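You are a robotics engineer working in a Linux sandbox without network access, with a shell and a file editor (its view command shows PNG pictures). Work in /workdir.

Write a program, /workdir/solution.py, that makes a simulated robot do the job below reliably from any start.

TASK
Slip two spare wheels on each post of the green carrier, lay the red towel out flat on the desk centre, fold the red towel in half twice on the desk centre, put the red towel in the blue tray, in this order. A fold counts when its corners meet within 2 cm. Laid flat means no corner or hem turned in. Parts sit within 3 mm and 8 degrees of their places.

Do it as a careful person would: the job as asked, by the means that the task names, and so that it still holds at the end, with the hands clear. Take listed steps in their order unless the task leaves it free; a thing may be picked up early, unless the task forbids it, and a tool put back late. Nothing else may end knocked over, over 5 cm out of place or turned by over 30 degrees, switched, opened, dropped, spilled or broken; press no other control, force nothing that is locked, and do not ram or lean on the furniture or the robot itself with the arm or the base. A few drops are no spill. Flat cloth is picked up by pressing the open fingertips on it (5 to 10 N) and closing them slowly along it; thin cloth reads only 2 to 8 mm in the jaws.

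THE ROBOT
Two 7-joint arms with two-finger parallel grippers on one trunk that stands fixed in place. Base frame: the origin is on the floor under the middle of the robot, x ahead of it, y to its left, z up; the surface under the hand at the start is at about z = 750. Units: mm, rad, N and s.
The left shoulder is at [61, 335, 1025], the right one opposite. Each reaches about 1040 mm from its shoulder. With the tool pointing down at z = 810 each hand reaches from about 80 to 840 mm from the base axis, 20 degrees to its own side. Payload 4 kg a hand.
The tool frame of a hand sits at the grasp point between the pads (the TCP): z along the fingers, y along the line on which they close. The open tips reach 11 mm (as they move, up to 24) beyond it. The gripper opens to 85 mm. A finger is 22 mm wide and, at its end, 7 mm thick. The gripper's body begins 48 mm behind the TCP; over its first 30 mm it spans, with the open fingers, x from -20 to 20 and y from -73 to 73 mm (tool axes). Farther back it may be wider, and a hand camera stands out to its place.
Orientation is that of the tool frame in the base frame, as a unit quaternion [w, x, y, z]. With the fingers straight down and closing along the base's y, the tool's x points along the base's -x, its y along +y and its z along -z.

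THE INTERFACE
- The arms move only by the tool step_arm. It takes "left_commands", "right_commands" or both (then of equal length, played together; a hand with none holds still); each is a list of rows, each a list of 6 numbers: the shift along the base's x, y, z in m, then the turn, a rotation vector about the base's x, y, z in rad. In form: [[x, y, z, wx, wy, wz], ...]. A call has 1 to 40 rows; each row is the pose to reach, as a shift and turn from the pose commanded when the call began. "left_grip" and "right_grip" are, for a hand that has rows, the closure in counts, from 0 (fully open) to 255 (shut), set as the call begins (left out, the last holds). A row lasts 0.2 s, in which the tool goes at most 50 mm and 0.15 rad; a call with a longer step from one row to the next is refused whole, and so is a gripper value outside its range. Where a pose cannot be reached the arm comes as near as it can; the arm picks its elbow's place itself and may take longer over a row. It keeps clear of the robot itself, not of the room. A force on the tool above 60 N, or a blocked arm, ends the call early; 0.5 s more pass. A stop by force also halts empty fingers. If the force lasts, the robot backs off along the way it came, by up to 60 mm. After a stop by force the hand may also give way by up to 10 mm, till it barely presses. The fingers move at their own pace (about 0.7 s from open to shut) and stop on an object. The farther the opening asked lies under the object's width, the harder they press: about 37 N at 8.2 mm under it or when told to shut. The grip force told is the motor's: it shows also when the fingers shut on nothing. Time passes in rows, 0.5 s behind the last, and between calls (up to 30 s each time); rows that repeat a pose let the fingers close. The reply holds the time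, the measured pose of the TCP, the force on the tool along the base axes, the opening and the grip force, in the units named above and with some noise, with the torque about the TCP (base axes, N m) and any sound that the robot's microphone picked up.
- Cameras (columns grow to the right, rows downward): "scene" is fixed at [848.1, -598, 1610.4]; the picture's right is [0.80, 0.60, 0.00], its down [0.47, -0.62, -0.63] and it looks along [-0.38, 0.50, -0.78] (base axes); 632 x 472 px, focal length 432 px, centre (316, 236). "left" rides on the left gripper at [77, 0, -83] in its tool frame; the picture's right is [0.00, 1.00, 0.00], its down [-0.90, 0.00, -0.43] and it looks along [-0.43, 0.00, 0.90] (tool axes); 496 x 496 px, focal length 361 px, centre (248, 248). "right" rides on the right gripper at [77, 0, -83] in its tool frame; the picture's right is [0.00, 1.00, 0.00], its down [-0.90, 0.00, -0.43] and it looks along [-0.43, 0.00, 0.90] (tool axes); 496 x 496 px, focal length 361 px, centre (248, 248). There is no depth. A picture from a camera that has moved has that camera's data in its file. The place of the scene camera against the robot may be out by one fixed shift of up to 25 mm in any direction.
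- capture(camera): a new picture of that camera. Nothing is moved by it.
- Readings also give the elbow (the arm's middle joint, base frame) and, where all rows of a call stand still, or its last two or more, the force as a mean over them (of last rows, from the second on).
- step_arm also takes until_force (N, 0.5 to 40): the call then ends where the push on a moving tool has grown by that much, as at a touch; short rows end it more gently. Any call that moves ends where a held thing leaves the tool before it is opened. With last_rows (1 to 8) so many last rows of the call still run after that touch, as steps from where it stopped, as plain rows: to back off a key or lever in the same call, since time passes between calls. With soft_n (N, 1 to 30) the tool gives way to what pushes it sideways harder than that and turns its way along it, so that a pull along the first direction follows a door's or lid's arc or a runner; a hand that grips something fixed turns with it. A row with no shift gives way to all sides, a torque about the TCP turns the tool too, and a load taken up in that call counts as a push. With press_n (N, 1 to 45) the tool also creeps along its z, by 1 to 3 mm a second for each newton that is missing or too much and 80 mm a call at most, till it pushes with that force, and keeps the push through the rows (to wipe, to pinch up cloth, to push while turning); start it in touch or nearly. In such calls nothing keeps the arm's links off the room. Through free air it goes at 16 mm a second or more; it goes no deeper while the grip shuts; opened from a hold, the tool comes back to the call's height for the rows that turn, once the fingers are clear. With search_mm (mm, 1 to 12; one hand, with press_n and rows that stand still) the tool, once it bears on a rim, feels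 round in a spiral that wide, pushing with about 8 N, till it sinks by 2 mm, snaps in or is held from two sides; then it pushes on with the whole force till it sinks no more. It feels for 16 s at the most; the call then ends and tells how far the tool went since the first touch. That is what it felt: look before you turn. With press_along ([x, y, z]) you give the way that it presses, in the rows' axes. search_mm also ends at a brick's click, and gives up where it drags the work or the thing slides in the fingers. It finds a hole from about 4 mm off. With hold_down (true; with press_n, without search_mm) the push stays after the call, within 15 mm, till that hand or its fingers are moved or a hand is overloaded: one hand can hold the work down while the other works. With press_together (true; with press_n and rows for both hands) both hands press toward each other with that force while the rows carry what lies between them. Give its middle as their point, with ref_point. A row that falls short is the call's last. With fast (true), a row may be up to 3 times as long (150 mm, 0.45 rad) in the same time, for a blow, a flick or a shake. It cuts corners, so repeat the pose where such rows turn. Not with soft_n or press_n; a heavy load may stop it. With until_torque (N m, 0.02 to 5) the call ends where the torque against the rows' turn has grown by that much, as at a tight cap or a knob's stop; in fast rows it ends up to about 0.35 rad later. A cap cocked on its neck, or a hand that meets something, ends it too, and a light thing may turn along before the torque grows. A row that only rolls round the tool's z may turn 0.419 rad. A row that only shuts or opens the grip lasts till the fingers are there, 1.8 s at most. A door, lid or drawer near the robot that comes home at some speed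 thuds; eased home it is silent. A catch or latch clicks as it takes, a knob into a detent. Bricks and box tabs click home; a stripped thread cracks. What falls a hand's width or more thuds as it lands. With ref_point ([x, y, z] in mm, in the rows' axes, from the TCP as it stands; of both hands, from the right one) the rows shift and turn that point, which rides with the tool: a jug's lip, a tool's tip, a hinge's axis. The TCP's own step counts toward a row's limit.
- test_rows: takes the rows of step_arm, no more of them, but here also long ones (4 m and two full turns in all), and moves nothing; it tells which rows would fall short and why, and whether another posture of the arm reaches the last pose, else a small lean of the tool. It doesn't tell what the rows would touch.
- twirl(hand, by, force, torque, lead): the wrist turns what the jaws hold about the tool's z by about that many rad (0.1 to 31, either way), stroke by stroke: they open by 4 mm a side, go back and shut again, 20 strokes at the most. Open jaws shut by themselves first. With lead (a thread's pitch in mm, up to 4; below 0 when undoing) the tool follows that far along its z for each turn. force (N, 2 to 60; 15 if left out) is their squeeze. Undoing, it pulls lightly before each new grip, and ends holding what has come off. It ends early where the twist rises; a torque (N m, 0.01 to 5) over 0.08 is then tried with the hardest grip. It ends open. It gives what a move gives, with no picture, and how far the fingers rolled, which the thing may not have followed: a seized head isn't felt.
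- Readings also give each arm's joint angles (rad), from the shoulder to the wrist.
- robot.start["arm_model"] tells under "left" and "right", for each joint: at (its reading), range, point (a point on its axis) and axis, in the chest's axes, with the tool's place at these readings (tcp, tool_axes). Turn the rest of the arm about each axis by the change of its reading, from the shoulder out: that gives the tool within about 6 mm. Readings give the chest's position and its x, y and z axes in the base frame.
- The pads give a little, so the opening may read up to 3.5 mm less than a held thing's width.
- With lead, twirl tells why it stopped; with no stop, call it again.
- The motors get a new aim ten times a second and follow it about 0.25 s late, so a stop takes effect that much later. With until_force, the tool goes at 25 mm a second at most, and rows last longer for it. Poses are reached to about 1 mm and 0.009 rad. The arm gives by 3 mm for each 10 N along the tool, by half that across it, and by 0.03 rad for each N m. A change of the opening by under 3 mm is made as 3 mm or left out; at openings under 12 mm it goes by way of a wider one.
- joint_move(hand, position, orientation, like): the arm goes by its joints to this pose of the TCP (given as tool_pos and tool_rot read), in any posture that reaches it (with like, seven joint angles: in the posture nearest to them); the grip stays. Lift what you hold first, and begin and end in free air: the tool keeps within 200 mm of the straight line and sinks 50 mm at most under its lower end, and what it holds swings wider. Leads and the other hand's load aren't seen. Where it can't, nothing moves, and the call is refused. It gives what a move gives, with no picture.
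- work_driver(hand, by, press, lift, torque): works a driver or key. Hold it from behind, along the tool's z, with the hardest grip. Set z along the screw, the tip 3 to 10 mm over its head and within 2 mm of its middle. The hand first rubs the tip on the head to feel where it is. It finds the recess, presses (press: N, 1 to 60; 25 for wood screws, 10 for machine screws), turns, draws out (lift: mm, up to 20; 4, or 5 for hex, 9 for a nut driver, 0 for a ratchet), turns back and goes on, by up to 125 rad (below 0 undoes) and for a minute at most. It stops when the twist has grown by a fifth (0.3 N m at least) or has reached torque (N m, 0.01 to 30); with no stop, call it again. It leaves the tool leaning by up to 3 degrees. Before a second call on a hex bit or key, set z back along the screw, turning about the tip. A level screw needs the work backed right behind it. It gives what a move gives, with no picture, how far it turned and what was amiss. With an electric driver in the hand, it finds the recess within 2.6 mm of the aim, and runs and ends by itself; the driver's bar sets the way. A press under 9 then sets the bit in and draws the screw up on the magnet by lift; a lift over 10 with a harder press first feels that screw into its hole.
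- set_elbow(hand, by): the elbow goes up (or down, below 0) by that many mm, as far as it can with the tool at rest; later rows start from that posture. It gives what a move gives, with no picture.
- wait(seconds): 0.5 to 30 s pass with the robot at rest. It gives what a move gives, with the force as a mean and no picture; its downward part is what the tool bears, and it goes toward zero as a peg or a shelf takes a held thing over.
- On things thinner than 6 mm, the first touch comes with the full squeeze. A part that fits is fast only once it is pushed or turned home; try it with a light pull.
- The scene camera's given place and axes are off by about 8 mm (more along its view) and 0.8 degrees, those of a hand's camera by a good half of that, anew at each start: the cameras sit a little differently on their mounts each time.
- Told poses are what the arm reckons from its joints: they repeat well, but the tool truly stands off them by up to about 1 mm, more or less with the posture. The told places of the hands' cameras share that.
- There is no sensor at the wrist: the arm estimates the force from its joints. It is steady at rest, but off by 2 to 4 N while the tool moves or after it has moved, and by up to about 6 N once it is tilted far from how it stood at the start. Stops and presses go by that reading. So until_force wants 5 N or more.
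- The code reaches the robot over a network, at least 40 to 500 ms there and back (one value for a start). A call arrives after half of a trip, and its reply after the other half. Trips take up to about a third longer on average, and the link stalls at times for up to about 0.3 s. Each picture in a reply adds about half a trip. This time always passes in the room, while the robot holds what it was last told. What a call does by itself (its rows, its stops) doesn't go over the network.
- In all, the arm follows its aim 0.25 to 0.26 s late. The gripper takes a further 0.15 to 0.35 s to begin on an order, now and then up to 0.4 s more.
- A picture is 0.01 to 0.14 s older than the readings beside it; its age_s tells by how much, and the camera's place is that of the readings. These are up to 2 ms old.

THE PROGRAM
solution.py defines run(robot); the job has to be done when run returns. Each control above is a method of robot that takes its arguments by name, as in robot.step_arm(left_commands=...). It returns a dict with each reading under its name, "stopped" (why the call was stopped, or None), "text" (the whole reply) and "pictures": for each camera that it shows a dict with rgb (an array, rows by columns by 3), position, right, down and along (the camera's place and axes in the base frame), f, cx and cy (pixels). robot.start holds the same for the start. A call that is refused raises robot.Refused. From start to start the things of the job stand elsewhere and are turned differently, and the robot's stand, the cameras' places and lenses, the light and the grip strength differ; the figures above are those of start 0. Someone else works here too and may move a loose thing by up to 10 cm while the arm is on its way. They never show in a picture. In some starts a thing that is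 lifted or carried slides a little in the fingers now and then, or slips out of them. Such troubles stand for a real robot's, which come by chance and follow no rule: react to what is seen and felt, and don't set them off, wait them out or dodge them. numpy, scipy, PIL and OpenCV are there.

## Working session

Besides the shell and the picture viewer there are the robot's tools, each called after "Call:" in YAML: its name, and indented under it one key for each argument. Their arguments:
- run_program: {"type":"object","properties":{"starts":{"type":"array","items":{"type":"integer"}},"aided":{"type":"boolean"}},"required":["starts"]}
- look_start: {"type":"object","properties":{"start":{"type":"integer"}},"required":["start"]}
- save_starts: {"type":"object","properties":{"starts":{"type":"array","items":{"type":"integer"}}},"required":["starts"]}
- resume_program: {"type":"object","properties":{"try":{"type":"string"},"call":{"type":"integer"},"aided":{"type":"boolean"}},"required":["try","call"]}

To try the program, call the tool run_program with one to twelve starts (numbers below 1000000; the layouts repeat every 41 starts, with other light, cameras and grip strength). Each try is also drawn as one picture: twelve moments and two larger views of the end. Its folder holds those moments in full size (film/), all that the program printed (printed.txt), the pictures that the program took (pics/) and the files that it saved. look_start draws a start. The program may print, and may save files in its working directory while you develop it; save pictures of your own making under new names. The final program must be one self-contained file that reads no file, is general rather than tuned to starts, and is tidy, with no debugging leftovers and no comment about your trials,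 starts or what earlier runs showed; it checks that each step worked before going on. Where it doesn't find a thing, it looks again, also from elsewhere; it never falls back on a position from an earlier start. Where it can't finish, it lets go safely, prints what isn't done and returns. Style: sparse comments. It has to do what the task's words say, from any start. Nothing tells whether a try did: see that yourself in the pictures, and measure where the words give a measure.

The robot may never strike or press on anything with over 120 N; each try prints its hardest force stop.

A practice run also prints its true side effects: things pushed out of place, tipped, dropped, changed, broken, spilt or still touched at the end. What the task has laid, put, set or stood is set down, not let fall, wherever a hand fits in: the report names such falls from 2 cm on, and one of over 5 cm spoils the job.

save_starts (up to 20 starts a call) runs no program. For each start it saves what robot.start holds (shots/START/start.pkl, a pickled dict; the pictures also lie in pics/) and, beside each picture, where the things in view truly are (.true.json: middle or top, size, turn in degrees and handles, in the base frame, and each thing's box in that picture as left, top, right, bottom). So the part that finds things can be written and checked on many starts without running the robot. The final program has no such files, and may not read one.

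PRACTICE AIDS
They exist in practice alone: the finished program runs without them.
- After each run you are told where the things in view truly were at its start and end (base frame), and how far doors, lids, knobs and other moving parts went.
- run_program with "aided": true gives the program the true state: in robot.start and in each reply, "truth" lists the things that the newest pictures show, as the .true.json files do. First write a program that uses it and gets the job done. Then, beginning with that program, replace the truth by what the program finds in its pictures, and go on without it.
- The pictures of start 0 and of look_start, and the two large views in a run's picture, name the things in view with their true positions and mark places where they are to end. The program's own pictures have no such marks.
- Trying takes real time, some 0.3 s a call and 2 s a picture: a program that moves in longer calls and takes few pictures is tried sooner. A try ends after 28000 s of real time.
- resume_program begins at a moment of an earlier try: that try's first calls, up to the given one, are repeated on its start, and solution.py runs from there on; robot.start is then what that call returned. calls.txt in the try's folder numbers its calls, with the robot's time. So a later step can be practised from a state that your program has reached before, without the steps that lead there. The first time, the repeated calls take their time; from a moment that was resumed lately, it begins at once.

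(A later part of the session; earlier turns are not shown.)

```bash
cd /workdir; cat src/00_head.py src/05_log.py src/10_view.py src/40_rig.py
```

```text
"""Mounts four wheels on the carrier, then flattens the towel, folds it twice and puts it in the tray."""
import itertools
from collections import namedtuple
from functools import partial

import cv2
import numpy as np
from scipy import ndimage
from scipy.optimize import least_squares
from scipy.spatial.transform import Rotation as Rot

HANDS = ('left', 'right')
SHOULDER = {'left': np.array([61., 335., 1025.]), 'right': np.array([61., -335., 1025.])}
UP = np.array([0., 0., 1.])
DESK = 750.
LENS_AT, LENS_ALONG = np.array([77., 0., -83.]), np.array([-.43, 0., .903])


class GiveUp(Exception):
    """A step could not be finished."""


def unit(v):
    v = np.asarray(v, float)
    return v / np.maximum(np.linalg.norm(v, axis=-1, keepdims=True), 1e-9)


def norm(v):
    return np.linalg.norm(v, axis=-1)


def at(xy, z):
    xy = np.asarray(xy, float)[..., :2]
    return np.concatenate([xy, np.broadcast_to(z, xy.shape[:-1])[..., None]], -1)


def cross2(a, b):
    return a[..., 0] * b[..., 1] - a[..., 1] * b[..., 0]


def left_of(v):
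    return np.stack([-v[..., 1], v[..., 0]], -1)


def heading(v):
    return float(np.degrees(np.arctan2(v[1], v[0])))


def toward(degrees):
    return np.stack([np.cos(np.radians(degrees)), np.sin(np.radians(degrees))], -1)


def between(a, b):
    return float(np.degrees(np.arccos(np.clip(unit(a) @ unit(b), -1, 1))))


def swing(a, b):
    """The shortest rotation that takes direction a to direction b."""
    return Rot.from_rotvec(unit(np.cross(a, b)) * np.radians(between(a, b)))


def tip_length(opening):
    return np.interp(opening, [0, 20, 45, 65, 85], [24, 23.5, 21, 17, 11])


np.set_printoptions(precision=2, suppress=True, linewidth=200)


def LOG(*a):
    import re
    with open('log.txt', 'a') as f:
        print(re.sub(r'(\.\d\d)\d+', r'\1', ' '.join(str(x) for x in a).replace('array', '').replace('np.float64', '')), file=f)


def LOGPIC(rig, view, t, marks=()):
    im = t.plan.warp(view, view.rgb, 753).copy()
    P = lambda p: tuple(np.round(t.plan.cells(p)).astype(int))
    if t.found:
        cv2.polylines(im, [np.round(t.plan.cells(t.outline)).astype(np.int32)], True, (0, 160, 255), 1)
        for k in t.tips():
            cv2.circle(im, P(k.point), int(2 + 10 * k.score), (0, 200, 0), 1)
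    for th in rig.state.get('truth', []):
        if th['name'] == 'red towel':
            for c in th['own_corners']:
                cv2.circle(im, P(np.array(c)), 3, (0, 0, 255), -1)
    for hand, (p, r) in dict(marks).items():
        y = r.apply([0, 18, 0])
        cv2.line(im, P(p - y), P(p + y), (255, 255, 0) if hand == 'left' else (0, 0, 0), 3)
        cv2.line(im, P(p), P(p + r.apply([40, 0, 0])), (255, 255, 0) if hand == 'left' else (0, 0, 0), 1)
    c = np.round(t.plan.cells(t.middle)) if t.found else (420, 420)
    im = cv2.getRectSubPix(im, (540, 540), (float(c[0]), float(c[1])))
    cv2.imwrite('plan_%05d.jpg' % (10 * rig.state['clock']), np.ascontiguousarray(im.transpose(1, 0, 2)[::-1, ::-1, ::-1]))
# ---------------------------------------------------------------- cameras

class View:
    """A picture with its camera's place, corrected by the mount's error (shift in mm, turn in rad)."""

    def __init__(self, picture, error=np.zeros(6)):
        self.rgb = np.ascontiguousarray(np.asarray(picture['rgb'])[..., :3], np.uint8)
        self.f = float(picture['f'])
        self.centre = np.array([picture['cx'], picture['cy']], float) - .5
        axes = np.array([picture['right'], picture['down'], picture['along']], float).T
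        self.told = np.array(picture['position'], float), Rot.from_matrix(axes).as_matrix()
        self.clear = np.ones(self.rgb.shape[:2], np.uint8)
        self.correct(error)

    def correct(self, error):
        place, axes = self.told
        self.place = place + axes @ error[:3]
        self.axes = axes @ Rot.from_rotvec(error[3:]).as_matrix()

    def project(self, points):
        q = (np.asarray(points, float) - self.place) @ self.axes
        return self.centre + self.f * q[..., :2] / np.maximum(q[..., 2:], 1.)

    def rays(self, pixels):
        return unit(at((np.asarray(pixels, float) - self.centre) / self.f, 1.) @ self.axes.T)

    def on_level(self, pixels, z):
        rays = self.rays(pixels)
        return self.place + rays * (z - self.place[2]) / np.minimum(rays[..., 2:], -1e-3)

    def inside(self, pixels, margin=3):
        size = np.array(self.rgb.shape[1::-1])
        return np.all((pixels >= margin) & (pixels <= size - 1 - margin), -1)

    def hide_fingers(self, place, turn, opening):
        gap = opening / 2 - 1.5
        for side in (-1, 1):
            for box in (((-13, 13), (gap, gap + 11), (-30, tip_length(opening) + 2)), ((-21, 21), (gap, gap + 32), (-55, -22)),
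                        ((-21, 21), (0, 75), (-60, -47))):
                corners = place + turn.apply(np.array(list(itertools.product(*box))) * [1, side, 1])
                cv2.fillConvexPoly(self.clear, cv2.convexHull(self.project(corners).clip(-3000, 3000).astype(np.int32)), 0)

    def size_of(self, mm, point):
        return mm * self.f / max((point - self.place) @ self.axes[:, 2], 1.)


def sample(image, pixels):
    return ndimage.map_coordinates(image, [pixels[..., 1], pixels[..., 0]], order=1, mode='nearest', output=float)


def triangulate(places, rays, track):
    across = np.eye(3) - rays[:, :, None] * rays[:, None, :]
    a, b = np.zeros((track.max() + 1, 3, 3)), np.zeros((track.max() + 1, 3))
    np.add.at(a, track, across)
    np.add.at(b, track, np.einsum('nij,nj->ni', across, places))
    return np.linalg.solve(a + 1e-9 * np.eye(3), b[..., None])[..., 0]


class Plan:
    """A square grid on the desk, seen from above."""

    def __init__(self, middle, half, step=1.):
        self.origin, self.step, self.n = np.asarray(middle, float)[:2] - half, step, int(2 * half / step)

    def places(self, cells):
        return self.origin + np.asarray(cells, float) * self.step

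    def cells(self, places):
        return (np.asarray(places, float)[..., :2] - self.origin) / self.step

    def grid(self):
        return self.places(np.stack(np.meshgrid(np.arange(self.n), np.arange(self.n)), -1))

    def warp(self, view, image, z):
        pixels = view.project(at(self.grid(), z)).astype(np.float32)
        return cv2.remap(image, pixels, None, cv2.INTER_LINEAR)


def feature_tracks(views, middle):
    """Rows of (track, view, column, row) for marks on the desk that three or more views share."""
    plan, level, flat, clear = Plan(middle, 300, .75), DESK + 12, [], []
    for view in views:
        grey = np.log(plan.warp(view, view.rgb[..., 1], level).astype(np.float32) + 25)
        flat.append(np.clip(128 + 200 * (cv2.GaussianBlur(grey, (0, 0), 1.2) - cv2.GaussianBlur(grey, (0, 0), 7)), 0, 255).astype(np.uint8))
        clear.append(cv2.erode(plan.warp(view, view.clear, level), np.ones((21, 21))))
    marks = cv2.goodFeaturesToTrack(flat[0], 300, .02, 8, mask=clear[0], blockSize=7)
    if marks is None:
        return np.zeros((0, 4))
    rows, count = [], np.zeros(len(marks))
    for n, view in enumerate(views):
        there, found, _ = cv2.calcOpticalFlowPyrLK(flat[0], flat[n], marks, None, winSize=(17, 17), maxLevel=3)
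        back = cv2.calcOpticalFlowPyrLK(flat[n], flat[0], there, None, winSize=(17, 17), maxLevel=3)[0]
        good = (found[:, 0] > 0) & (norm(back - marks)[:, 0] < .4) & (sample(clear[n], there[:, 0]) > .5)
        for k in np.flatnonzero(good):
            a, b = (cv2.getRectSubPix(im, (15, 15), tuple(map(float, p[k, 0]))) for im, p in ((flat[0], marks), (flat[n], there)))
            if cv2.matchTemplate(a, b, cv2.TM_CCOEFF_NORMED)[0, 0] > .85:
                rows.append((k, n, *view.project(at(plan.places(there[k, 0]), level))))
                count[k] += 1
    return np.array([r for r in rows if count[r[0]] >= 3]).reshape(-1, 4)


def mount_error(views, middle):
    """The error of a hand camera's mount that makes its views agree, or None."""
    rows = feature_tracks(views, middle)

    def misses(error):
        places, rays, seen = np.zeros((len(rows), 3)), np.zeros((len(rows), 3)), np.zeros((len(rows), 2))
        for n, view in enumerate(views):
            view.correct(error)
            places[index == n], rays[index == n] = view.place, view.rays(rows[index == n, 2:])
        points = triangulate(places, rays, track)[track]
        for n, view in enumerate(views):
            seen[index == n] = view.project(points[index == n])
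        return seen - rows[:, 2:]

    error, spread = np.zeros(6), np.array([5, 5, 5, .005, .005, .005])
    for limit in (3., 1.5, 1., 1.):
        if len(set(rows[:, 0])) < 12:
            return None
        track, index = np.unique(rows[:, 0], return_inverse=True)[1], rows[:, 1]
        error = least_squares(lambda e: np.append(misses(e), .4 * e / spread), error, x_scale=spread,
                              loss='cauchy', f_scale=limit / 2).x
        rows = rows[~np.isin(track, track[norm(misses(error)) > limit])]
    return error


# ---------------------------------------------------------------- arms

FAR, NEAR = 695., 300.
OUTWARD = {'left': 1, 'right': -1}
HAND_BALLS = np.array([[0, 0, 12, 13], [0, 20, 12, 13], [0, -20, 12, 13], [0, 30, -15, 18], [0, -30, -15, 18], [0, 38, -45, 25], [0, -38, -45, 25],
                       [0, 0, -80, 44], [80, 0, -92, 28], [0, 0, -130, 44], [50, 22, -172, 25], [50, -22, -172, 25], [0, 0, -180, 46],
                       [0, 0, -235, 46], [0, 0, -300, 56]], float)


def pointing(side, tilt=0.):
    """Fingers down, the camera toward the heading side, the fingers tilted toward it."""
    return Rot.from_euler('ZYX', [side, -tilt, 180], degrees=True)


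def bearing(hand, point):
    return heading(np.asarray(point)[:2] - SHOULDER[hand][:2])


def wrist(place, turn):
    return place - 310 * turn.apply(UP)


def stretch(hand, place, turn):
    return norm(wrist(place, turn) - SHOULDER[hand])


def balls(place, turn):
    """The middles of the balls that stand for a hand."""
    return place[..., None, :] + HAND_BALLS[:, :3] @ np.swapaxes(turn.as_matrix(), -1, -2)


def gap(first, second):
    """The room between two hands, given as balls."""
    return (norm(first[..., None, :] - second[..., None, :, :]) - HAND_BALLS[:, 3:] - HAND_BALLS[:, 3]).min((-1, -2))


def reaching(hand, tips, turn):
    """The pose with the shut fingertips at a point, leaned as little as the arm's reach allows."""
    leans = np.array(sorted(range(-30, 73, 2), key=abs))
    turns = Rot.from_rotvec(np.radians(leans)[:, None] * at(toward(bearing(hand, tips) - 90), 0)) * turn
    places = tips - turns.apply(24 * UP)
    reach = stretch(hand, places, turns)
    best = np.maximum(np.maximum(reach - FAR + 12, NEAR + 12 - reach), 0).argmin()
    return places[best], turns[best]


def lean_and_side(hand, place, turn):
    """A turn as lean and camera heading, counted so that the camera never swings past the shoulder."""
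    lean = swing(-UP, turn.apply(UP))
    side, away = heading((lean.inv() * turn).apply([1, 0, 0])), bearing(hand, wrist(place, turn))
    return np.append(lean.as_rotvec(), np.radians(away + (side - away + 180) % 360 - 180))


def turn_of(lean_and_side):
    return Rot.from_rotvec(lean_and_side[:3]) * pointing(np.degrees(lean_and_side[3]))


def viewpoint(hand, target, distance, side, tilt=25., above=0.):
    """The pose within reach, with about this tilt, that shows the target so many degrees above the picture's middle."""
    poses, sight = [], Rot.from_euler('y', above, degrees=True).apply(LENS_ALONG)
    for t in range(-15, 81 - int(above), 2):
        turn = pointing(side, t)
        place = target - turn.apply(LENS_AT + distance * sight)
        place = place + turn.apply(sight) * max(0, DESK + 125 - place[2]) / turn.apply(sight)[2]
        reach = stretch(hand, place, turn)
        poses.append((abs(t - tilt) + 5 * max(reach - FAR, NEAR + 20 - reach, 0), place, turn))
    return min(poses, key=lambda p: p[0])[1:]


class Rig:
    """The robot, with moves to absolute poses and corrected cameras."""

    def __init__(self, robot):
        self.robot, self.state = robot, dict(robot.start)
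        self.errors = {camera: np.zeros(6) for camera in (*HANDS, 'scene')}

    def call(self, name, **arguments):
        reply = getattr(self.robot, name)(**arguments)
        self.state.update(reply)
        LOG('  stop', self.state['clock'], reply['stopped'][:110]) if reply.get('stopped') else None
        LOG('  SHORT', self.state['clock'], [l[:200] for l in reply['text'].split('\n') if 'reach' in l]) if 'reach' in reply['text'] else None
        return reply

    def place(self, hand):
        return np.array(self.state[hand + '_tool_pos'], float)

    def turn(self, hand):
        return Rot.from_quat(np.roll(self.state[hand + '_tool_rot'], -1))

    def pose(self, hand):
        return self.place(hand), self.turn(hand)

    def opening(self, hand):
        return float(self.state[hand + '_width'])

    def rows(self, ways, pace, hold):
        rows, last = {hand: [] for hand in ways}, {hand: self.pose(hand) for hand in ways}
        for goals in zip(*ways.values()):
            legs, n = {}, 1
            for hand, (place, turn) in zip(ways, goals):
                a, b = lean_and_side(hand, *last[hand]), lean_and_side(hand, place, turn)
                if abs(b[3] - a[3]) > 5.7:
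                    b[3] -= np.sign(b[3] - a[3]) * 2 * np.pi
                legs[hand] = np.append(last[hand][0], a), np.append(place, b)
                n = max(n, norm(place - last[hand][0]) / pace, (norm(b[:3] - a[:3]) + abs(b[3] - a[3])) / .135)
                last[hand] = place, turn
            for hand, (a, b) in legs.items():
                for x in np.linspace(a, b, int(np.ceil(n)) + 1)[1:]:
                    rows[hand].append((x[:3], turn_of(x[3:])))
        return {hand: way + way[-1:] * hold for hand, way in rows.items()}

    def follow(self, ways, pace=40., hold=0, grip=None, **options):
        """Lead each hand through its list of poses. Returns why the move was stopped, or None."""
        rows, start = self.rows(ways, pace, hold), {hand: self.pose(hand) for hand in ways}
        while any(rows.values()):
            steps = {hand: np.array([[*(p - start[hand][0]) / 1000, *(r * start[hand][1].inv()).as_rotvec()]
                                     for p, r in way[:40]]) for hand, way in rows.items()}
            n = min(np.append(norm(s[:, 3:]) > 2.9, True).argmax() for s in steps.values())
            orders = {hand + '_commands': s[:n].tolist() for hand, s in steps.items()}
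            for hand in ways:
                opening = grip.get(hand) if isinstance(grip, dict) else grip
                if opening is not None:
                    orders[hand + '_grip'] = int(np.interp(opening, [0, 45.6, 85.2], [228, 120, 0])) if opening else 255
            stopped = self.call('step_arm', **orders, **options).get('stopped')
            if stopped:
                return stopped
            start, rows = {hand: way[n - 1] for hand, way in rows.items()}, {hand: way[n:] for hand, way in rows.items()}
        return None

    def move(self, goals, **options):
        return self.follow({hand: [pose] for hand, pose in goals.items()}, **options)

    def room(self, ways):
        """The least room between the hands while they follow these ways."""
        rows = self.rows({hand: ways.get(hand, [self.pose(hand)] * len(next(iter(ways.values())))) for hand in HANDS}, 25., 0)
        return min(gap(balls(*a), balls(*b)) for a, b in zip(*rows.values()))

    def travel(self, goals, **options):
        """Move both hands through free air, together or in the order that keeps them apart."""
        orders = [{hand: [goals[hand]] for hand in HANDS}]
        orders += [{first: [goals[first]] * 2, second: [self.pose(second), goals[second]]} for first, second in (HANDS, HANDS[::-1])]
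        return self.follow(max(orders, key=lambda ways: round(min(self.room(ways), 40) / 4)), **options)

    def shift(self, shifts, **options):
        return self.move({hand: (self.place(hand) + by, self.turn(hand)) for hand, by in shifts.items()}, **options)

    def stay(self, hands, **options):
        return self.shift({hand: 0 for hand in hands}, **options)

    def settle(self, goals, within=.8, **options):
        """Move, and correct till the hands are there."""
        for _ in range(4):
            stopped = self.move(goals, hold=1, **options)
            if stopped or all(norm(self.place(h) - p) < within and (self.turn(h) * r.inv()).magnitude() < .02 for h, (p, r) in goals.items()):
                return stopped
        return None

    def repose(self, hand, place, turn):
        """Go to a pose with the elbow up and the wrist in the middle of its range."""
        base = np.radians(bearing(hand, wrist(place, turn))) * (1 if hand == 'right' else -1)
        try:
            self.call('joint_move', hand=hand, position=place.tolist(), orientation=np.roll(turn.as_quat(), 1).tolist(),
                      like=[float(base), .6, 0., 1.4, 0., 1.2, 0.])
        except self.robot.Refused:
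            self.move({hand: (place, turn)})

    def unwind(self):
        """Give the plain posture back to an arm whose joints have drifted toward their ends."""
        for hand in HANDS:
            LOG('joints', hand, np.array(self.state[hand + '_joint angles']))
            if np.any(np.abs(self.state[hand + '_joint angles'])[:5:2] > [1.9, 1.3, 2.2]):
                self.repose(hand, *self.pose(hand))
                LOG('joints anew', hand, np.array(self.state[hand + '_joint angles']))

    def look(self, camera):
        """A picture, taken with the camera at rest."""
        for _ in range(5):
            before = self.pose(camera) if camera in HANDS else None
            picture = self.call('capture', camera=camera)['pictures'][camera]
            if before is None or (norm(self.place(camera) - before[0]) < .45 and (self.turn(camera) * before[1].inv()).magnitude() < .004):
                break
        view = View(picture, self.errors[camera])
        if camera in HANDS:
            view.hide_fingers(*self.pose(camera), self.opening(camera))
        LOG('  look', camera, self.state['clock'], [(t['own_corners'], t['lies_open'], t['top_z']) for t in self.state.get('truth', []) if t['name'] == 'red towel'])
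        return view

    def look_from(self, hand, pose, **options):
        self.move({hand: pose}, hold=2, **options)
        return self.look(hand)

    def calibrate(self, hand, middle):
        away, views = bearing(hand, middle), []
        for distance, side, tilt, aside in ((380, 0, 25, 0), (300, -65, 25, -40), (260, 0, 25, -90), (260, 0, 5, 0),
                                            (260, 0, 45, 0), (260, 0, 25, 90), (300, 65, 25, 40)):
            pose = viewpoint(hand, middle + at(aside * toward(away + 90), 0), distance, away + side, tilt)
            if stretch(hand, *pose) < FAR + 15:
                views.append(self.look_from(hand, pose))
        error = mount_error(views, middle) if len(views) > 2 else None
        if error is not None:
            self.errors[hand] = error
        LOG('calibrated', hand, len(views), self.errors[hand][:3], np.degrees(self.errors[hand][3:]))


def parking(hand):
    return np.array([430., 480. * OUTWARD[hand], 1080.]), pointing(20 * OUTWARD[hand], 10)
```

```bash
cd /workdir; cat src/30_cloth.py src/50_wheels.py; cat dev/r_cycle.py; cat dev/mk.py; cat dev/h1.py; cat dev/g2.py
```

```text
# ---------------------------------------------------------------- desk, tray and towel in pictures

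HEM, SIDE = 280., 390.
TRAY = np.array([260., 200.])
Tip = namedtuple('Tip', 'index point inward score')
Shape = namedtuple('Shape', 'height sides slack notch area')
FLAT = Shape(3, (HEM, HEM, SIDE, SIDE), 16, 7, 103700)
HALVED = Shape(10, (188, 191, 280, 284), 13, 14, 51000)
STRIP = Shape(10, (133, 136, 390, 397), 13, 14, 50000)
QUARTERED = Shape(18, (132, 144, 193, 198), 12, 12, 25000)
STOWED = Shape(22, (130, 140, 193, 198), 18, 16, 24000)


def disc(radius):
    return cv2.getStructuringElement(cv2.MORPH_ELLIPSE, (2 * int(radius) + 1,) * 2)


def largest_patch(mask):
    outlines = cv2.findContours(mask.astype(np.uint8), cv2.RETR_EXTERNAL, cv2.CHAIN_APPROX_NONE)[0]
    return max(outlines, key=cv2.contourArea)[:, 0] if outlines else np.zeros((0, 2), np.int32)


def fit_line(points):
    line = cv2.fitLine(np.asarray(points, np.float32), cv2.DIST_HUBER, 0, .01, .01).ravel().astype(float)
    return line[2:], line[:2]


def meet(first, second):
    (p, a), (q, b) = first, second
    return p + a * cross2(q - p, b) / (cross2(a, b) or 1e-9)


def step_edges(view):
    """Places at desk level where the picture turns sharply brighter, and in which direction."""
    grey = cv2.GaussianBlur(np.uint8(100 * np.log(view.rgb.min(2) / 25. + 1)), (0, 0), 1)
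    rows, columns = np.nonzero((cv2.Canny(grey, 25, 50, L2gradient=True) > 0) & (cv2.erode(view.clear, disc(4)) > 0))
    pixels, slope = np.stack([columns, rows], 1), np.stack(np.gradient(grey.astype(float))[::-1], -1)[rows, columns]
    places = view.on_level(pixels, DESK)[:, :2]
    return places, left_of(unit(view.on_level(pixels + left_of(unit(slope)), DESK)[:, :2] - places))


def front_edge(views, things):
    """A point on the line before these things on which two views agree, and the direction away from the robot; or None."""
    edges, best = [step_edges(view) for view in views], (80, None, None)
    for away in toward(np.arange(-50, 50, .4) + heading(things[0])) if len(views) > 1 else ():
        facing = [places[brighter @ away > .94] for places, brighter in edges]
        depths = np.arange(-340, -40, 2.) + min(things @ away)
        votes = np.sort([np.convolve(np.histogram(p @ away, depths)[0], np.ones(3), 'same') for p in facing], 0)[-2]
        if votes.max() > best[0]:
            points = np.concatenate(facing)
            best = votes.max(), points[abs(points @ away - depths[votes.argmax()] - 1) < 6], away
    if best[1] is None:
        return None
    point, along = fit_line(best[1])
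    return point, left_of(along) * np.sign(left_of(along) @ best[2])


def spot_tray(view):
    """The tray's middle and long direction, or None unless its four sides are in view."""
    red, green, blue = cv2.split(cv2.GaussianBlur(view.rgb.astype(np.float32), (0, 0), 1))
    mask = cv2.morphologyEx((blue - red > .12 * blue + 4).astype(np.uint8), cv2.MORPH_OPEN, disc(1))
    patches = [view.on_level(outline[:, 0], DESK + 28)[:, :2].astype(np.float32)
               for outline in cv2.findContours(mask, cv2.RETR_EXTERNAL, cv2.CHAIN_APPROX_NONE)[0]
               if len(outline) > 100 and view.inside(outline[:, 0]).all()]
    for points in patches + [np.concatenate(pair) for pair in itertools.combinations(patches, 2)]:
        middle, (a, b), angle = cv2.minAreaRect(points)
        if np.all(abs([max(a, b), min(a, b)] - TRAY - 5) < 15):
            return np.array(middle), toward(angle + 90 * (a < b))
    return None


def redness(view):
    red, green, blue = cv2.split(cv2.GaussianBlur(view.rgb.astype(np.float32), (0, 0), .6))
    return (red - green) / (red + 12) - .8 * np.maximum(green - blue, 0) / (red + 12)


class Towel:
    """The towel's outline on the desk, counter-clockwise in steps of 2 mm, and its stripes."""

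    def __init__(self, view, middle, level=DESK + 3):
        self.plan = plan = Plan(middle, 420, 1.)
        red = plan.warp(view, redness(view), level) > .27
        red = cv2.morphologyEx(red.astype(np.uint8), cv2.MORPH_OPEN, disc(2))
        outline = largest_patch(cv2.morphologyEx(red, cv2.MORPH_CLOSE, disc(17)))
        self.mask = cv2.fillPoly(np.zeros_like(red), [outline], 1) if len(outline) else 0 * red
        self.area = float(self.mask.sum())
        self.found = self.area > 6000
        if not self.found:
            return
        self.light = plan.warp(view, view.rgb[..., 0], level).astype(np.float32)
        green = plan.warp(view, view.rgb[..., 1], level)
        stripes = (self.mask > red) & (green > 1.5 * np.median(green[red > 0]))
        self.stripes = cv2.morphologyEx(stripes.astype(np.uint8), cv2.MORPH_OPEN, disc(3))
        self.whole = not (cv2.dilate(self.mask, disc(4)) > plan.warp(view, view.clear, level)).any()
        self.middle = plan.places(np.argwhere(self.mask).mean(0)[::-1])
        points = ndimage.gaussian_filter1d(plan.places(outline), 1.5, axis=0, mode='wrap')
        if cross2(points, np.roll(points, -1, 0)).sum() < 0:
            points = points[::-1]
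        run = np.append(0, np.cumsum(norm(np.diff(points, axis=0))))
        self.outline = np.stack([np.interp(np.arange(0, run[-1], 2), run, p) for p in points.T], 1)
        self.to_stripe = cv2.distanceTransform(1 - self.stripes, cv2.DIST_L2, 3)

    def value(self, image, places):
        return sample(image, self.plan.cells(places))

    def bend(self, span):
        """By how many degrees the outline turns left within span mm of each of its points."""
        back, ahead = self.outline - np.roll(self.outline, span // 2, 0), np.roll(self.outline, -span // 2, 0) - self.outline
        return np.degrees(np.arctan2(cross2(back, ahead), (back * ahead).sum(1)))

    def tips(self):
        """The outline's points that may be corners, each with a score of about 1 for a true one."""
        sharp, mid, wide = self.bend(8), self.bend(20), self.bend(44)
        peaks = np.flatnonzero((mid == ndimage.maximum_filter1d(mid, 21, mode='wrap')) & (mid > 22))
        shade = np.hypot(*np.gradient(cv2.GaussianBlur(np.log(self.light + 10), (0, 0), 1.5)))
        tips = []
        for i in peaks:
            point, edges = self.outline[i], unit(self.outline.take([i - 12, i + 12], 0, mode='wrap') - self.outline[i])
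            inward = unit(left_of(edges[1] - edges[0]))
            patch = point + (np.arange(14, 46, 4)[:, None, None] * toward(heading(inward) + np.arange(-24, 25, 8))).reshape(-1, 2)
            pointed = np.clip((sharp.take(range(i - 2, i + 3), mode='wrap').max() - 25) / 35, 0, 1)
            square = 2 * np.exp(-((mid[i] - 85) / 30) ** 2) + np.exp(-((wide[i] - 88) / 30) ** 2)
            plain = np.clip((self.value(self.to_stripe, point[None])[0] - 20) / 40, 0, 1)
            smooth = np.clip(1.5 - self.value(shade, patch).mean() / .015, 0, 1)
            tips.append(Tip(i, point, inward, (pointed + square + plain + smooth) / 6))
        return tips

    def hem_score(self, a, b):
        """How much the outline from tip a to tip b looks like a short hem."""
        way = self.outline.take(range(a.index, b.index + len(self.outline) * (b.index < a.index)), 0, mode='wrap')
        length, gap = 2 * len(way), self.value(self.to_stripe, way)
        return (np.interp(length, [100, 200, 255, 295, 340, 420], [0, .6, 1, 1, .4, 0])
                * np.interp(np.percentile(gap, 5), [3, 15, 50], [.15, .6, 1]))

    def quad(self):
        """The four corners, counter-clockwise, of the straight sides that fit the outline best."""
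        corners = cv2.boxPoints(cv2.minAreaRect(self.outline.astype(np.float32))).astype(float)
        if cross2(corners[1] - corners[0], corners[2] - corners[1]) < 0:
            corners = corners[::-1]
        for _ in range(2):
            sides = np.roll(corners, -1, 0) - corners
            nearest = abs(cross2(unit(sides), self.outline[:, None] - corners)).argmin(1)
            if np.bincount(nearest, minlength=4).min() < 10:
                break
            lines = [fit_line(self.outline[nearest == k]) for k in range(4)]
            corners = np.array([meet(lines[k - 1], lines[k]) for k in range(4)])
        return corners

    def corner_near(self, guess, ahead, back):
        """Where the edges that run from about guess in these two directions meet."""
        lines = []
        for along in (ahead, back):
            offset = self.outline - guess
            on = (abs(offset @ along - 34) < 26) & (abs(cross2(along, offset)) < 16)
            if on.sum() < 8:
                return guess
            point, direction = fit_line(self.outline[on])
            lines.append((point, direction if abs(direction @ along) > .95 else along))
        return meet(*lines)

    def corners(self):
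        quad = self.quad()
        return np.array([self.corner_near(quad[k], unit(quad[(k + 1) % 4] - quad[k]), unit(quad[k - 1] - quad[k])) for k in range(4)])

    def has(self, shape):
        """Whether the outline is a full rectangle of this shape."""
        corners = self.corners()
        sides = np.sort(norm(np.roll(corners, -1, 0) - corners))
        notch = max(norm(self.outline - corner).min() for corner in corners)
        LOG('shape', shape.height, sides, notch, self.area)
        return abs(sides - shape.sides).max() <= shape.slack and notch <= shape.notch and self.area >= shape.area

    def upper_corner(self, corner, to_hem, to_side, margin):
        """The upper layer's corner, from the end of its stripe, which runs a known margin inside the hem; or None."""
        points = self.plan.places(np.argwhere(self.stripes)[:, ::-1])
        points = points[(abs((corner - points) @ to_hem - margin) < 32) & (abs((corner - points) @ to_side - 68) < 34)]
        if len(points) < 400:
            return None
        point, along = fit_line(points)
        along = along * np.sign(along @ to_side)
        across = left_of(along) * np.sign(left_of(along) @ to_hem)
        way = point + np.arange(100)[:, None] * along
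        width = self.value(self.stripes, way[:, None] + np.arange(-9, 10)[:, None] * across).sum(1)
        return way[(width < .62 * np.median(width[:25])).argmax()] + margin * across

    def outer_corners(self, corner, to_hem, to_side):
        """The corners of any layers that stand out near a corner."""
        close = self.outline[norm(self.outline - corner) < 55]
        return [close[(close @ (a * to_hem + b * to_side)).argmax()] for a, b in ((2, 1), (1, 1), (1, 2))] if len(close) else []


# ---------------------------------------------------------------- wheels onto the posts

WHEEL_OPENING = 64.
HAND_BOXES = np.array([[[-11, 30, -22], [11, 41, 19]], [[-20, 30, -48], [20, 68, -22]], [[-38, 0, -120], [100, 73, -48]]])


class Mounting:
    hand = 'right'

    def __init__(self, rig):
        self.rig, self.carrier, self.middle = rig, None, None

    def locate(self):
        """Find the carrier, and calibrate the camera on the things round it."""
        rig = self.rig
        pictures = rig.robot.start['pictures']
        views = (View(pictures[camera]) for camera in ('right', 'scene', 'left') if camera in pictures)
        sweep = (rig.look_from(self.hand, viewpoint(self.hand, at(SHOULDER[self.hand][:2] + 520 * toward(a), DESK), 480, a))
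                 for a in (0, -35, -70, 25))
        for view in itertools.chain(views, sweep):
            self.carrier = spot_carrier(view)
            if self.carrier:
                break
        else:
            raise GiveUp('the carrier was not found')
        near = [w.top for w in spot_wheels(view) if norm(w.top - self.carrier.top) < 280]
        self.middle = at(np.mean([self.carrier.top, *near], 0), DESK + 12)
        rig.repose(self.hand, *viewpoint(self.hand, self.middle, 380, bearing(self.hand, self.middle)))
        rig.calibrate(self.hand, self.middle)

    def overviews(self):
        away = bearing(self.hand, self.middle)
        for distance, aside in ((380, 0), (480, 0), (420, 160), (420, -160)):
            target = self.middle + at(aside * toward(away + 90) + (distance - 380) * -.5 * toward(away), 0)
            yield self.rig.look_from(self.hand, viewpoint(self.hand, target, distance, away))

    def loose_wheels(self, view):
        wheels = [w.refined([view]) for w in spot_wheels(view)]
        return [w for w in wheels if w and abs(w.top[2] - DESK - 30) < 22 and w.has_bore(view)
                and all(norm((w.top - self.carrier.on_post(post, 24))[:2]) > 20 for post in (0, 1))]

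    def see_carrier(self):
        """Measure the carrier and count its wheels from above, wherever it stands now."""
        known = self.carrier
        for distance, aside in ((250, 0), (250, 25), (400, 0), (250, 0), (260, -25), (480, 0), (250, 0), (230, 15)):
            target = known.top + aside * known.across
            view = self.rig.look_from(self.hand, viewpoint(self.hand, target, distance, bearing(self.hand, target), 8, 17))
            spotted = spot_carrier(view, known)
            guesses = [known, spotted] if spotted else [known]
            if spotted and norm(spotted.top - known.top) > 12:
                guesses.reverse()
            found = next((c for guess in guesses for c in [guess.counted(view).refined([view])] if c), None)
            LOG('carrier', found and (found.load, found.top, found.axis, heading(found.along)), spotted and spotted.top)
            if found and distance < 300 and norm(found.top - target) < 40:
                self.carrier = found
                return
            known = found or spotted or known
        raise GiveUp('the carrier could not be seen clearly')

    def lean(self):
        """How far the fingers must tilt for the hand to reach both posts."""
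        def reach(tilt):
            return max(stretch(self.hand, top, swing(UP, self.carrier.axis) * pointing(bearing(self.hand, top), tilt))
                       for top in (self.carrier.on_post(post, 100) for post in (0, 1)))
        return next((tilt for tilt in range(0, 30, 3) if reach(tilt) < FAR - 15), 30)

    def grasp(self, wheel, others):
        """The pose for taking a wheel that leaves most room beside the fingers, and that room."""
        carrier, lean, away = self.carrier, self.lean(), bearing(self.hand, wheel.top)
        things = [w.circle(TYRE) for w in others] + [carrier.on_post(p, h)[None] for p in (0, 1) for h in range(0, 61, 6)]
        things += [carrier.upper_wheel(p).circle(TYRE) - d * UP for p in np.flatnonzero(carrier.load) for d in (0, 12, 24)]
        things += [np.linspace(a, b, 20) for a, b in itertools.combinations(carrier.corners()[::2], 2)]
        things, options = np.concatenate(things), []
        for side in range(-90, 91, 10):
            turn = swing(UP, wheel.axis) * pointing(away + side, lean)
            place = wheel.top - wheel.axis * (10 - 8 * np.sin(np.radians(lean))) - turn.apply(12 * UP)
            local = turn.inv().apply(things - place)
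            local[:, 1] = abs(local[:, 1])
            room = norm(np.maximum(np.maximum(HAND_BOXES[:, :1] - local, local - HAND_BOXES[:, 1:]), 0)).min()
            reach = stretch(self.hand, place, turn)
            options.append((min(room, 9) - abs(side) / 60 - max(reach - FAR, NEAR - reach, 0) / 5, place, turn))
        return max(options, key=lambda o: o[0])

    def pick(self):
        """Take a loose wheel. Returns it in the tool's frame, or None."""
        rig, hand = self.rig, self.hand
        wheels = next((found for view in self.overviews() for found in [self.loose_wheels(view)] if found), None)
        if not wheels:
            raise GiveUp('no loose wheel was found')
        wheel = max(wheels, key=lambda w: self.grasp(w, [o for o in wheels if o is not w])[0] - norm(w.top - self.carrier.top) / 100)
        others = [Wheel(at(w.top, DESK + 31), w.axis) for w in wheels if w is not wheel]
        first = rig.look_from(hand, viewpoint(hand, wheel.top, 210, bearing(hand, wheel.top)), grip=WHEEL_OPENING)
        wheel = next((w for w in self.loose_wheels(first) if norm((w.top - wheel.top)[:2]) < 15), None)
        if not wheel:
            return None
        _, place, turn = self.grasp(wheel, others)
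        rig.settle({hand: (place + 62 * wheel.axis, turn)})
        second = rig.look(hand)
        seen = wheel.refined([second])
        if not seen or norm(seen.top - wheel.top) > 7:
            return None
        wheel = seen.refined([first, second]) or seen
        _, place, turn = self.grasp(wheel, others)
        rig.settle({hand: (place + 30 * wheel.axis, turn)}, pace=20)
        seen = wheel.refined([rig.look(hand)])
        LOG('wheel', wheel.top, wheel.tilt, seen and (seen.top - wheel.top), 'lean', self.lean())
        if seen and norm(seen.top - wheel.top) < 4 and not rig.move({hand: (place, turn)}, pace=5, until_force=12):
            rig.stay([hand], grip=0)
            LOG('grip', rig.opening(hand))
            if 44 < rig.opening(hand) < 53:
                held = Wheel(rig.turn(hand).inv().apply(wheel.top - rig.place(hand)), rig.turn(hand).inv().apply(wheel.axis))
                rig.shift({hand: 15 * wheel.axis}, pace=8)
                rig.shift({hand: 85 * UP}, pace=25)
                return held
            rig.stay([hand], grip=WHEEL_OPENING)
        rig.shift({hand: 70 * wheel.axis}, pace=20)
        return None

    def in_hand(self, held, view):
        """How the wheel sits in the fingers now, or None if it is gone."""
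        place, turn = self.rig.pose(self.hand)
        if self.rig.opening(self.hand) < 20:
            return None
        guess = Wheel(place + turn.apply(held.top), turn.apply(held.axis))
        for wheel in [guess] + [w for w in spot_wheels(view, guess.top[2]) if norm(w.top - guess.top) < 35]:
            seen = wheel.refined([view])
            if seen:
                return Wheel(turn.inv().apply(seen.top - place), turn.inv().apply(seen.axis))
        return None

    def over_post(self, held, height):
        """The pose that has the held wheel's upper face on the post's axis at this height."""
        top = self.carrier.on_post(np.argmin(self.carrier.load), height + LIP)
        turn = pointing(bearing(self.hand, top), self.lean())
        turn = swing(turn.apply(held.axis), self.carrier.axis) * turn
        return top - turn.apply(held.top), turn

    def line_up(self, held):
        """Bring the wheel just over the post. Returns how it is held, or None if it was lost."""
        rig, hand = self.rig, self.hand
        for _ in range(4):
            self.see_carrier()
            for gap in (25, 7, 7):
                if rig.opening(hand) < 20:
                    return None
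                rig.settle({hand: self.over_post(held, POST_HIGH + WHEEL_HIGH + gap)}, within=.5, pace=25 if gap > 10 else 8)
                view, before = rig.look(hand), held
                held = self.in_hand(held, view)
                LOG('held', gap, held and (held.top, held.axis, held.top - before.top))
                if not held:
                    return None
                if not self.carrier.stands(view):
                    LOG('carrier moved')
                    break
                if gap < 10 and norm(held.top - before.top) < 1 and between(held.axis, before.axis) < 2:
                    return held
            rig.shift({hand: 25 * UP})
        return held

    def slip_on(self, held):
        """Lower the wheel along the post and let go. Returns False if it did not find the post."""
        rig, hand, axis = self.rig, self.hand, self.carrier.axis
        seat, turn = self.over_post(held, WHEEL_HIGH * (min(self.carrier.load) + 1))
        start = rig.place(hand)
        rig.move({hand: (seat - 3 * axis, turn)}, pace=5, until_force=9)
        LOG('down', (rig.place(hand) - seat) @ axis, rig.state['right_ft_force'], rig.state['stopped'])
        if (rig.place(hand) - seat) @ axis > 3:
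            rig.stay([hand], press_n=10, search_mm=4, press_along=(-axis).tolist(), hold=3)
            LOG('search', (rig.place(hand) - seat) @ axis, rig.state['text'][-300:])
        if (start - rig.place(hand)) @ axis < 20 and rig.opening(hand) > 20:
            rig.shift({hand: 30 * axis}, pace=10)
            return False
        if (rig.place(hand) - seat) @ axis > 3:
            rig.move({hand: (rig.place(hand) - ((rig.place(hand) - seat) @ axis + 3) * axis, turn)}, pace=5, until_force=14, soft_n=5)
        rig.stay([hand], grip=WHEEL_OPENING)
        rig.shift({hand: 85 * axis}, pace=15)
        return True

    def run(self):
        self.locate()
        for _ in range(14):
            self.see_carrier()
            if self.carrier.load == (2, 2):
                return
            held = self.pick()
            for _ in range(4):
                held = held and self.line_up(held)
                if not held or self.slip_on(held):
                    break
        raise GiveUp('not all four wheels are on the posts')


P = dict(aim=33, skew=3, shift=15, fore=13, over=39, back=50, slack=8, cross=False, at=.5, inside=25, opening=76, least=5, thick=12, roll=20, end=20, high=60, pace=15, release=76)


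def corners_now(rig):
    return next((np.array(t['own_corners']) for t in rig.state['truth'] if t['name'] == 'red towel'), np.zeros((4, 3)))


def close_up(self, towel, tag):
    near, far, along, aside = self.frame(towel)
    corner = far[(far @ aside).argmax()]
    self.overhead(corner - 10 * along - 5 * aside, 270, heading(along), self.bearer if tag == 'tray' else 'right')
    LOG('closeup', tag, corner)
    C = corners_now(self.rig)[:, :2]
    return norm(C[:, None] - C).max()


def run(robot):
    import os
    rng = np.random.default_rng(int.from_bytes(os.urandom(4), 'little'))
    rig = Rig(robot)
    rig.repose('left', *parking('left'))
    m = Mounting(rig)
    choose, carry = Laundry.choose, Laundry.carry

    def capped(self, towel):
        if rig.state['clock'] > 560:
            raise GiveUp('time')
        return choose(self, towel)

    def watched(self, ways, pace):
        if len(ways) == 1 and len(next(iter(ways.values()))) == 5:
            (hand, way), = ways.items()
            way = way[:2] + [((way[1][0] + way[2][0]) / 2, way[2][1])] + way[2:]
            for n in range(len(way)):
                if not carry(self, {hand: way[n:n + 1]}, pace):
                    return False
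                if n in (1, 2, 3, 5):
                    rig.call('capture', camera='scene')
                    LOG('  drag', n, rig.state['clock'], self.tips(hand), corners_now(rig).tolist())
            return True
        return carry(self, ways, pace)
    Laundry.choose, Laundry.carry = capped, watched
    try:
        m.locate()
        m.see_carrier()
        self = Laundry(rig, m.carrier)
        self.survey()
        while rig.state['clock'] < 480:
            self.plan_folds()
            towel = self.folded(self.first_fold, self.spread(), STRIP if self.crosswise else HALVED)
            towel = towel and self.folded(self.second_fold, towel, QUARTERED)
            if towel and close_up(self, towel, 'desk') < 30:
                pick = lambda *a: a[rng.integers(len(a))]
                P.update(pick(dict(inside=25, opening=76), dict(inside=31, opening=84)), at=pick(.38, .5), roll=pick(10, 25), high=pick(55, 70), release=pick(52, 76))
                LOG('verdict', {k: P[k] for k in ('at', 'inside', 'roll', 'high', 'release')})
                if self.stow(towel):
                    self.in_tray()
                    close_up(self, Towel(self.view, self.desk.tray[0], DESK + STOWED.height), 'tray')
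                else:
                    LOG('stow', False)
    except GiveUp as e:
        print('Not done:', e)
    print('END', rig.state['clock'])
"usage: mk.py RUN START BODY -> solution.py that goes on from a resumed state"
import sys,re,glob,numpy as np
run,s,body=sys.argv[1:4]
L=open(f'/workdir/runs/{run}_start{s}/log.txt').read().split('\n')
num=lambda l:[float(x) for x in re.findall(r'-?\d+\.?\d*',l)]
g=lambda k:[num(l) for l in L if l.startswith(k)]
E={h:([0]*7 if not g('calibrated '+h) else g('calibrated '+h)[-1])[1:] for h in ('left','right')}
sv=g('survey')[-1]; tr=g('tray')[0]; ca=g('carrier')[-1]
src=''.join(open(f).read() for f in sorted(glob.glob('/workdir/src/[0-8]*.py')))
src+=f'''

def resumed(robot):
    rig = Rig(robot)
    for h, e in {E}.items():
        rig.errors[h] = np.append(e[:3], np.radians(e[3:6]))
    carrier = Carrier({ca[2:5]}, Rot.from_euler('z', {ca[8]}, degrees=True))
    L = Laundry(rig, carrier)
    L.desk = Desk(np.array({sv[:2]}), toward({tr[4]}), carrier, np.array({sv[4:6]}))
    L.desk.put_tray(np.array({tr[:2]}), unit({tr[2:4]}))
    L.middle = L.desk.spot(205)[:2]
    return rig, L


def T(rig, tag='', cam='scene'):
    rig.call('capture', camera=cam)
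    for t in rig.state['truth']:
        if t['name'] == 'red towel':
            C = np.array(t['own_corners'])
            print(tag, C.astype(int).tolist(), t['top_z'], *[(h[0], np.round(rig.place(h) + rig.turn(h).apply(24 * UP)).astype(int).tolist(), rig.opening(h), rig.state[h + '_ft_force'][2]) for h in HANDS if rig.place(h)[2] < 960])
            return C

'''+open(f'/workdir/dev/{body}.py').read()
open('/workdir/solution.py','w').write(src)
P = dict(cross=False)
TRIALS = PARAMS['t']


def O(rig, self, tag, along, aside):
    rig.call('capture', camera='scene')
    for t in rig.state['truth']:
        if t['name'] == 'red towel':
            C = np.array(t['own_corners'])
            O.k = getattr(O, 'k', np.argsort(C[:, 2]))
            R = (C[O.k, :2] - C[O.k[0], :2]) @ np.array([along, aside]).T
            print(tag, 'MAX %.0f' % norm(C[:, None, :2] - C[:, :2]).max(), np.round(R[1:]).astype(int).tolist(), 'z', (C[O.k, 2] - 750).astype(int).tolist(), 'bottom at', round(C[O.k[0], :2] @ aside), rig.state['clock'])


def run(robot):
    rig, self = resumed(robot)
    rig.errors['left'][:3] = PARAMS['e']
    self.bearer, self.crosswise, hand = 'left', False, 'left'
    self.middle = np.array(next(t for t in rig.state['truth'] if t['name'] == 'red towel')['own_corners'])[:, :2].mean(0) - 90 * self.desk.away + 60 * self.desk.leftward
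    towel = self.see(QUARTERED)
    near, far, along, aside = self.frame(towel)
    O(rig, self, 'start', along, aside)
    for inside, opening, thick, step, unstep, part, roll in TRIALS:
        near, far, along, aside = self.frame(towel)
        k = (far @ aside).argmin()
        point = near[k] + part * (near[1 - k] - near[k]) + inside * along
        turn = reaching(hand, at(point, 760), pointing(heading(aside)))[1]
        ok = self.pinch({hand: (point, turn)}, opening, 5, thick, along, step=step * along)
        O(rig, self, f'  pinched {rig.opening(hand)}', along, aside)
        p = self.tips(hand)[:2]
        go = lambda steps: self.carry({hand: [(at(p + b * along, DESK + z), leaning(along, roll) * turn) for b, z in steps]}, 20)
        go(((20, 70), (60, 125), (140, 200)))
        O(rig, self, f'  hung {rig.opening(hand)}', along, aside)
        go(((140, 158), (95, 142), (55, 112), (20, 68), (0, 30)))
        rig.shift({hand: -16 * UP}, pace=6, until_force=8)
        rig.stay([hand], hold=4, **SMOOTH)
        O(rig, self, f'  down {rig.opening(hand)}', along, aside)
        for width in np.arange(28, 77, 12):
            rig.shift({hand: at(-unstep * along, 0)}, hold=2, grip=width, **SMOOTH)
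        self.let_go([hand], opening)
        towel = self.see(QUARTERED)
        O(rig, self, f'{(inside, opening, thick, step, unstep, part, roll)}', along, aside)
P = dict(cross=False, at=.5, inside=25, opening=76, least=5, thick=12, roll=20, end=20, high=115, pace=15, release=64, anchor=0, unanchor=0)
TRIALS = PARAMS['t']


def O(rig, self, tag, along, aside):
    for t in rig.state['truth']:
        if t['name'] == 'red towel':
            C = np.array(t['own_corners'])
            O.k = getattr(O, 'k', np.argsort(C[:, 2]))
            R = (C[O.k, :2] - C[O.k[0], :2]) @ np.array([along, aside]).T
            print(tag, 'MAX %.0f' % norm(C[:, None, :2] - C[:, :2]).max(), np.round(R[1:]).astype(int).tolist(), 'z', (C[O.k, 2] - 750).astype(int).tolist(), t['top_z'], rig.state['clock'])


def run(robot):
    rig, self = resumed(robot)
    rig.errors['left'][:3] = PARAMS['e']
    self.bearer, self.crosswise = 'left', False
    self.middle = np.array(next(t for t in rig.state['truth'] if t['name'] == 'red towel')['own_corners'])[:, :2].mean(0) - 90 * self.desk.away + 60 * self.desk.leftward
    towel = self.see(QUARTERED)
    near, far, along, aside = self.frame(towel)
    O(rig, self, 'start', along, aside)
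    for trial in TRIALS:
        P.update(trial)
        print(self.stow(towel), self.in_tray())
        print(self.desk.tray[0], spot_tray(self.view))
        towel = Towel(self.view, self.desk.tray[0], DESK + STOWED.height)
        O(rig, self, f'{trial}', along, aside)
```

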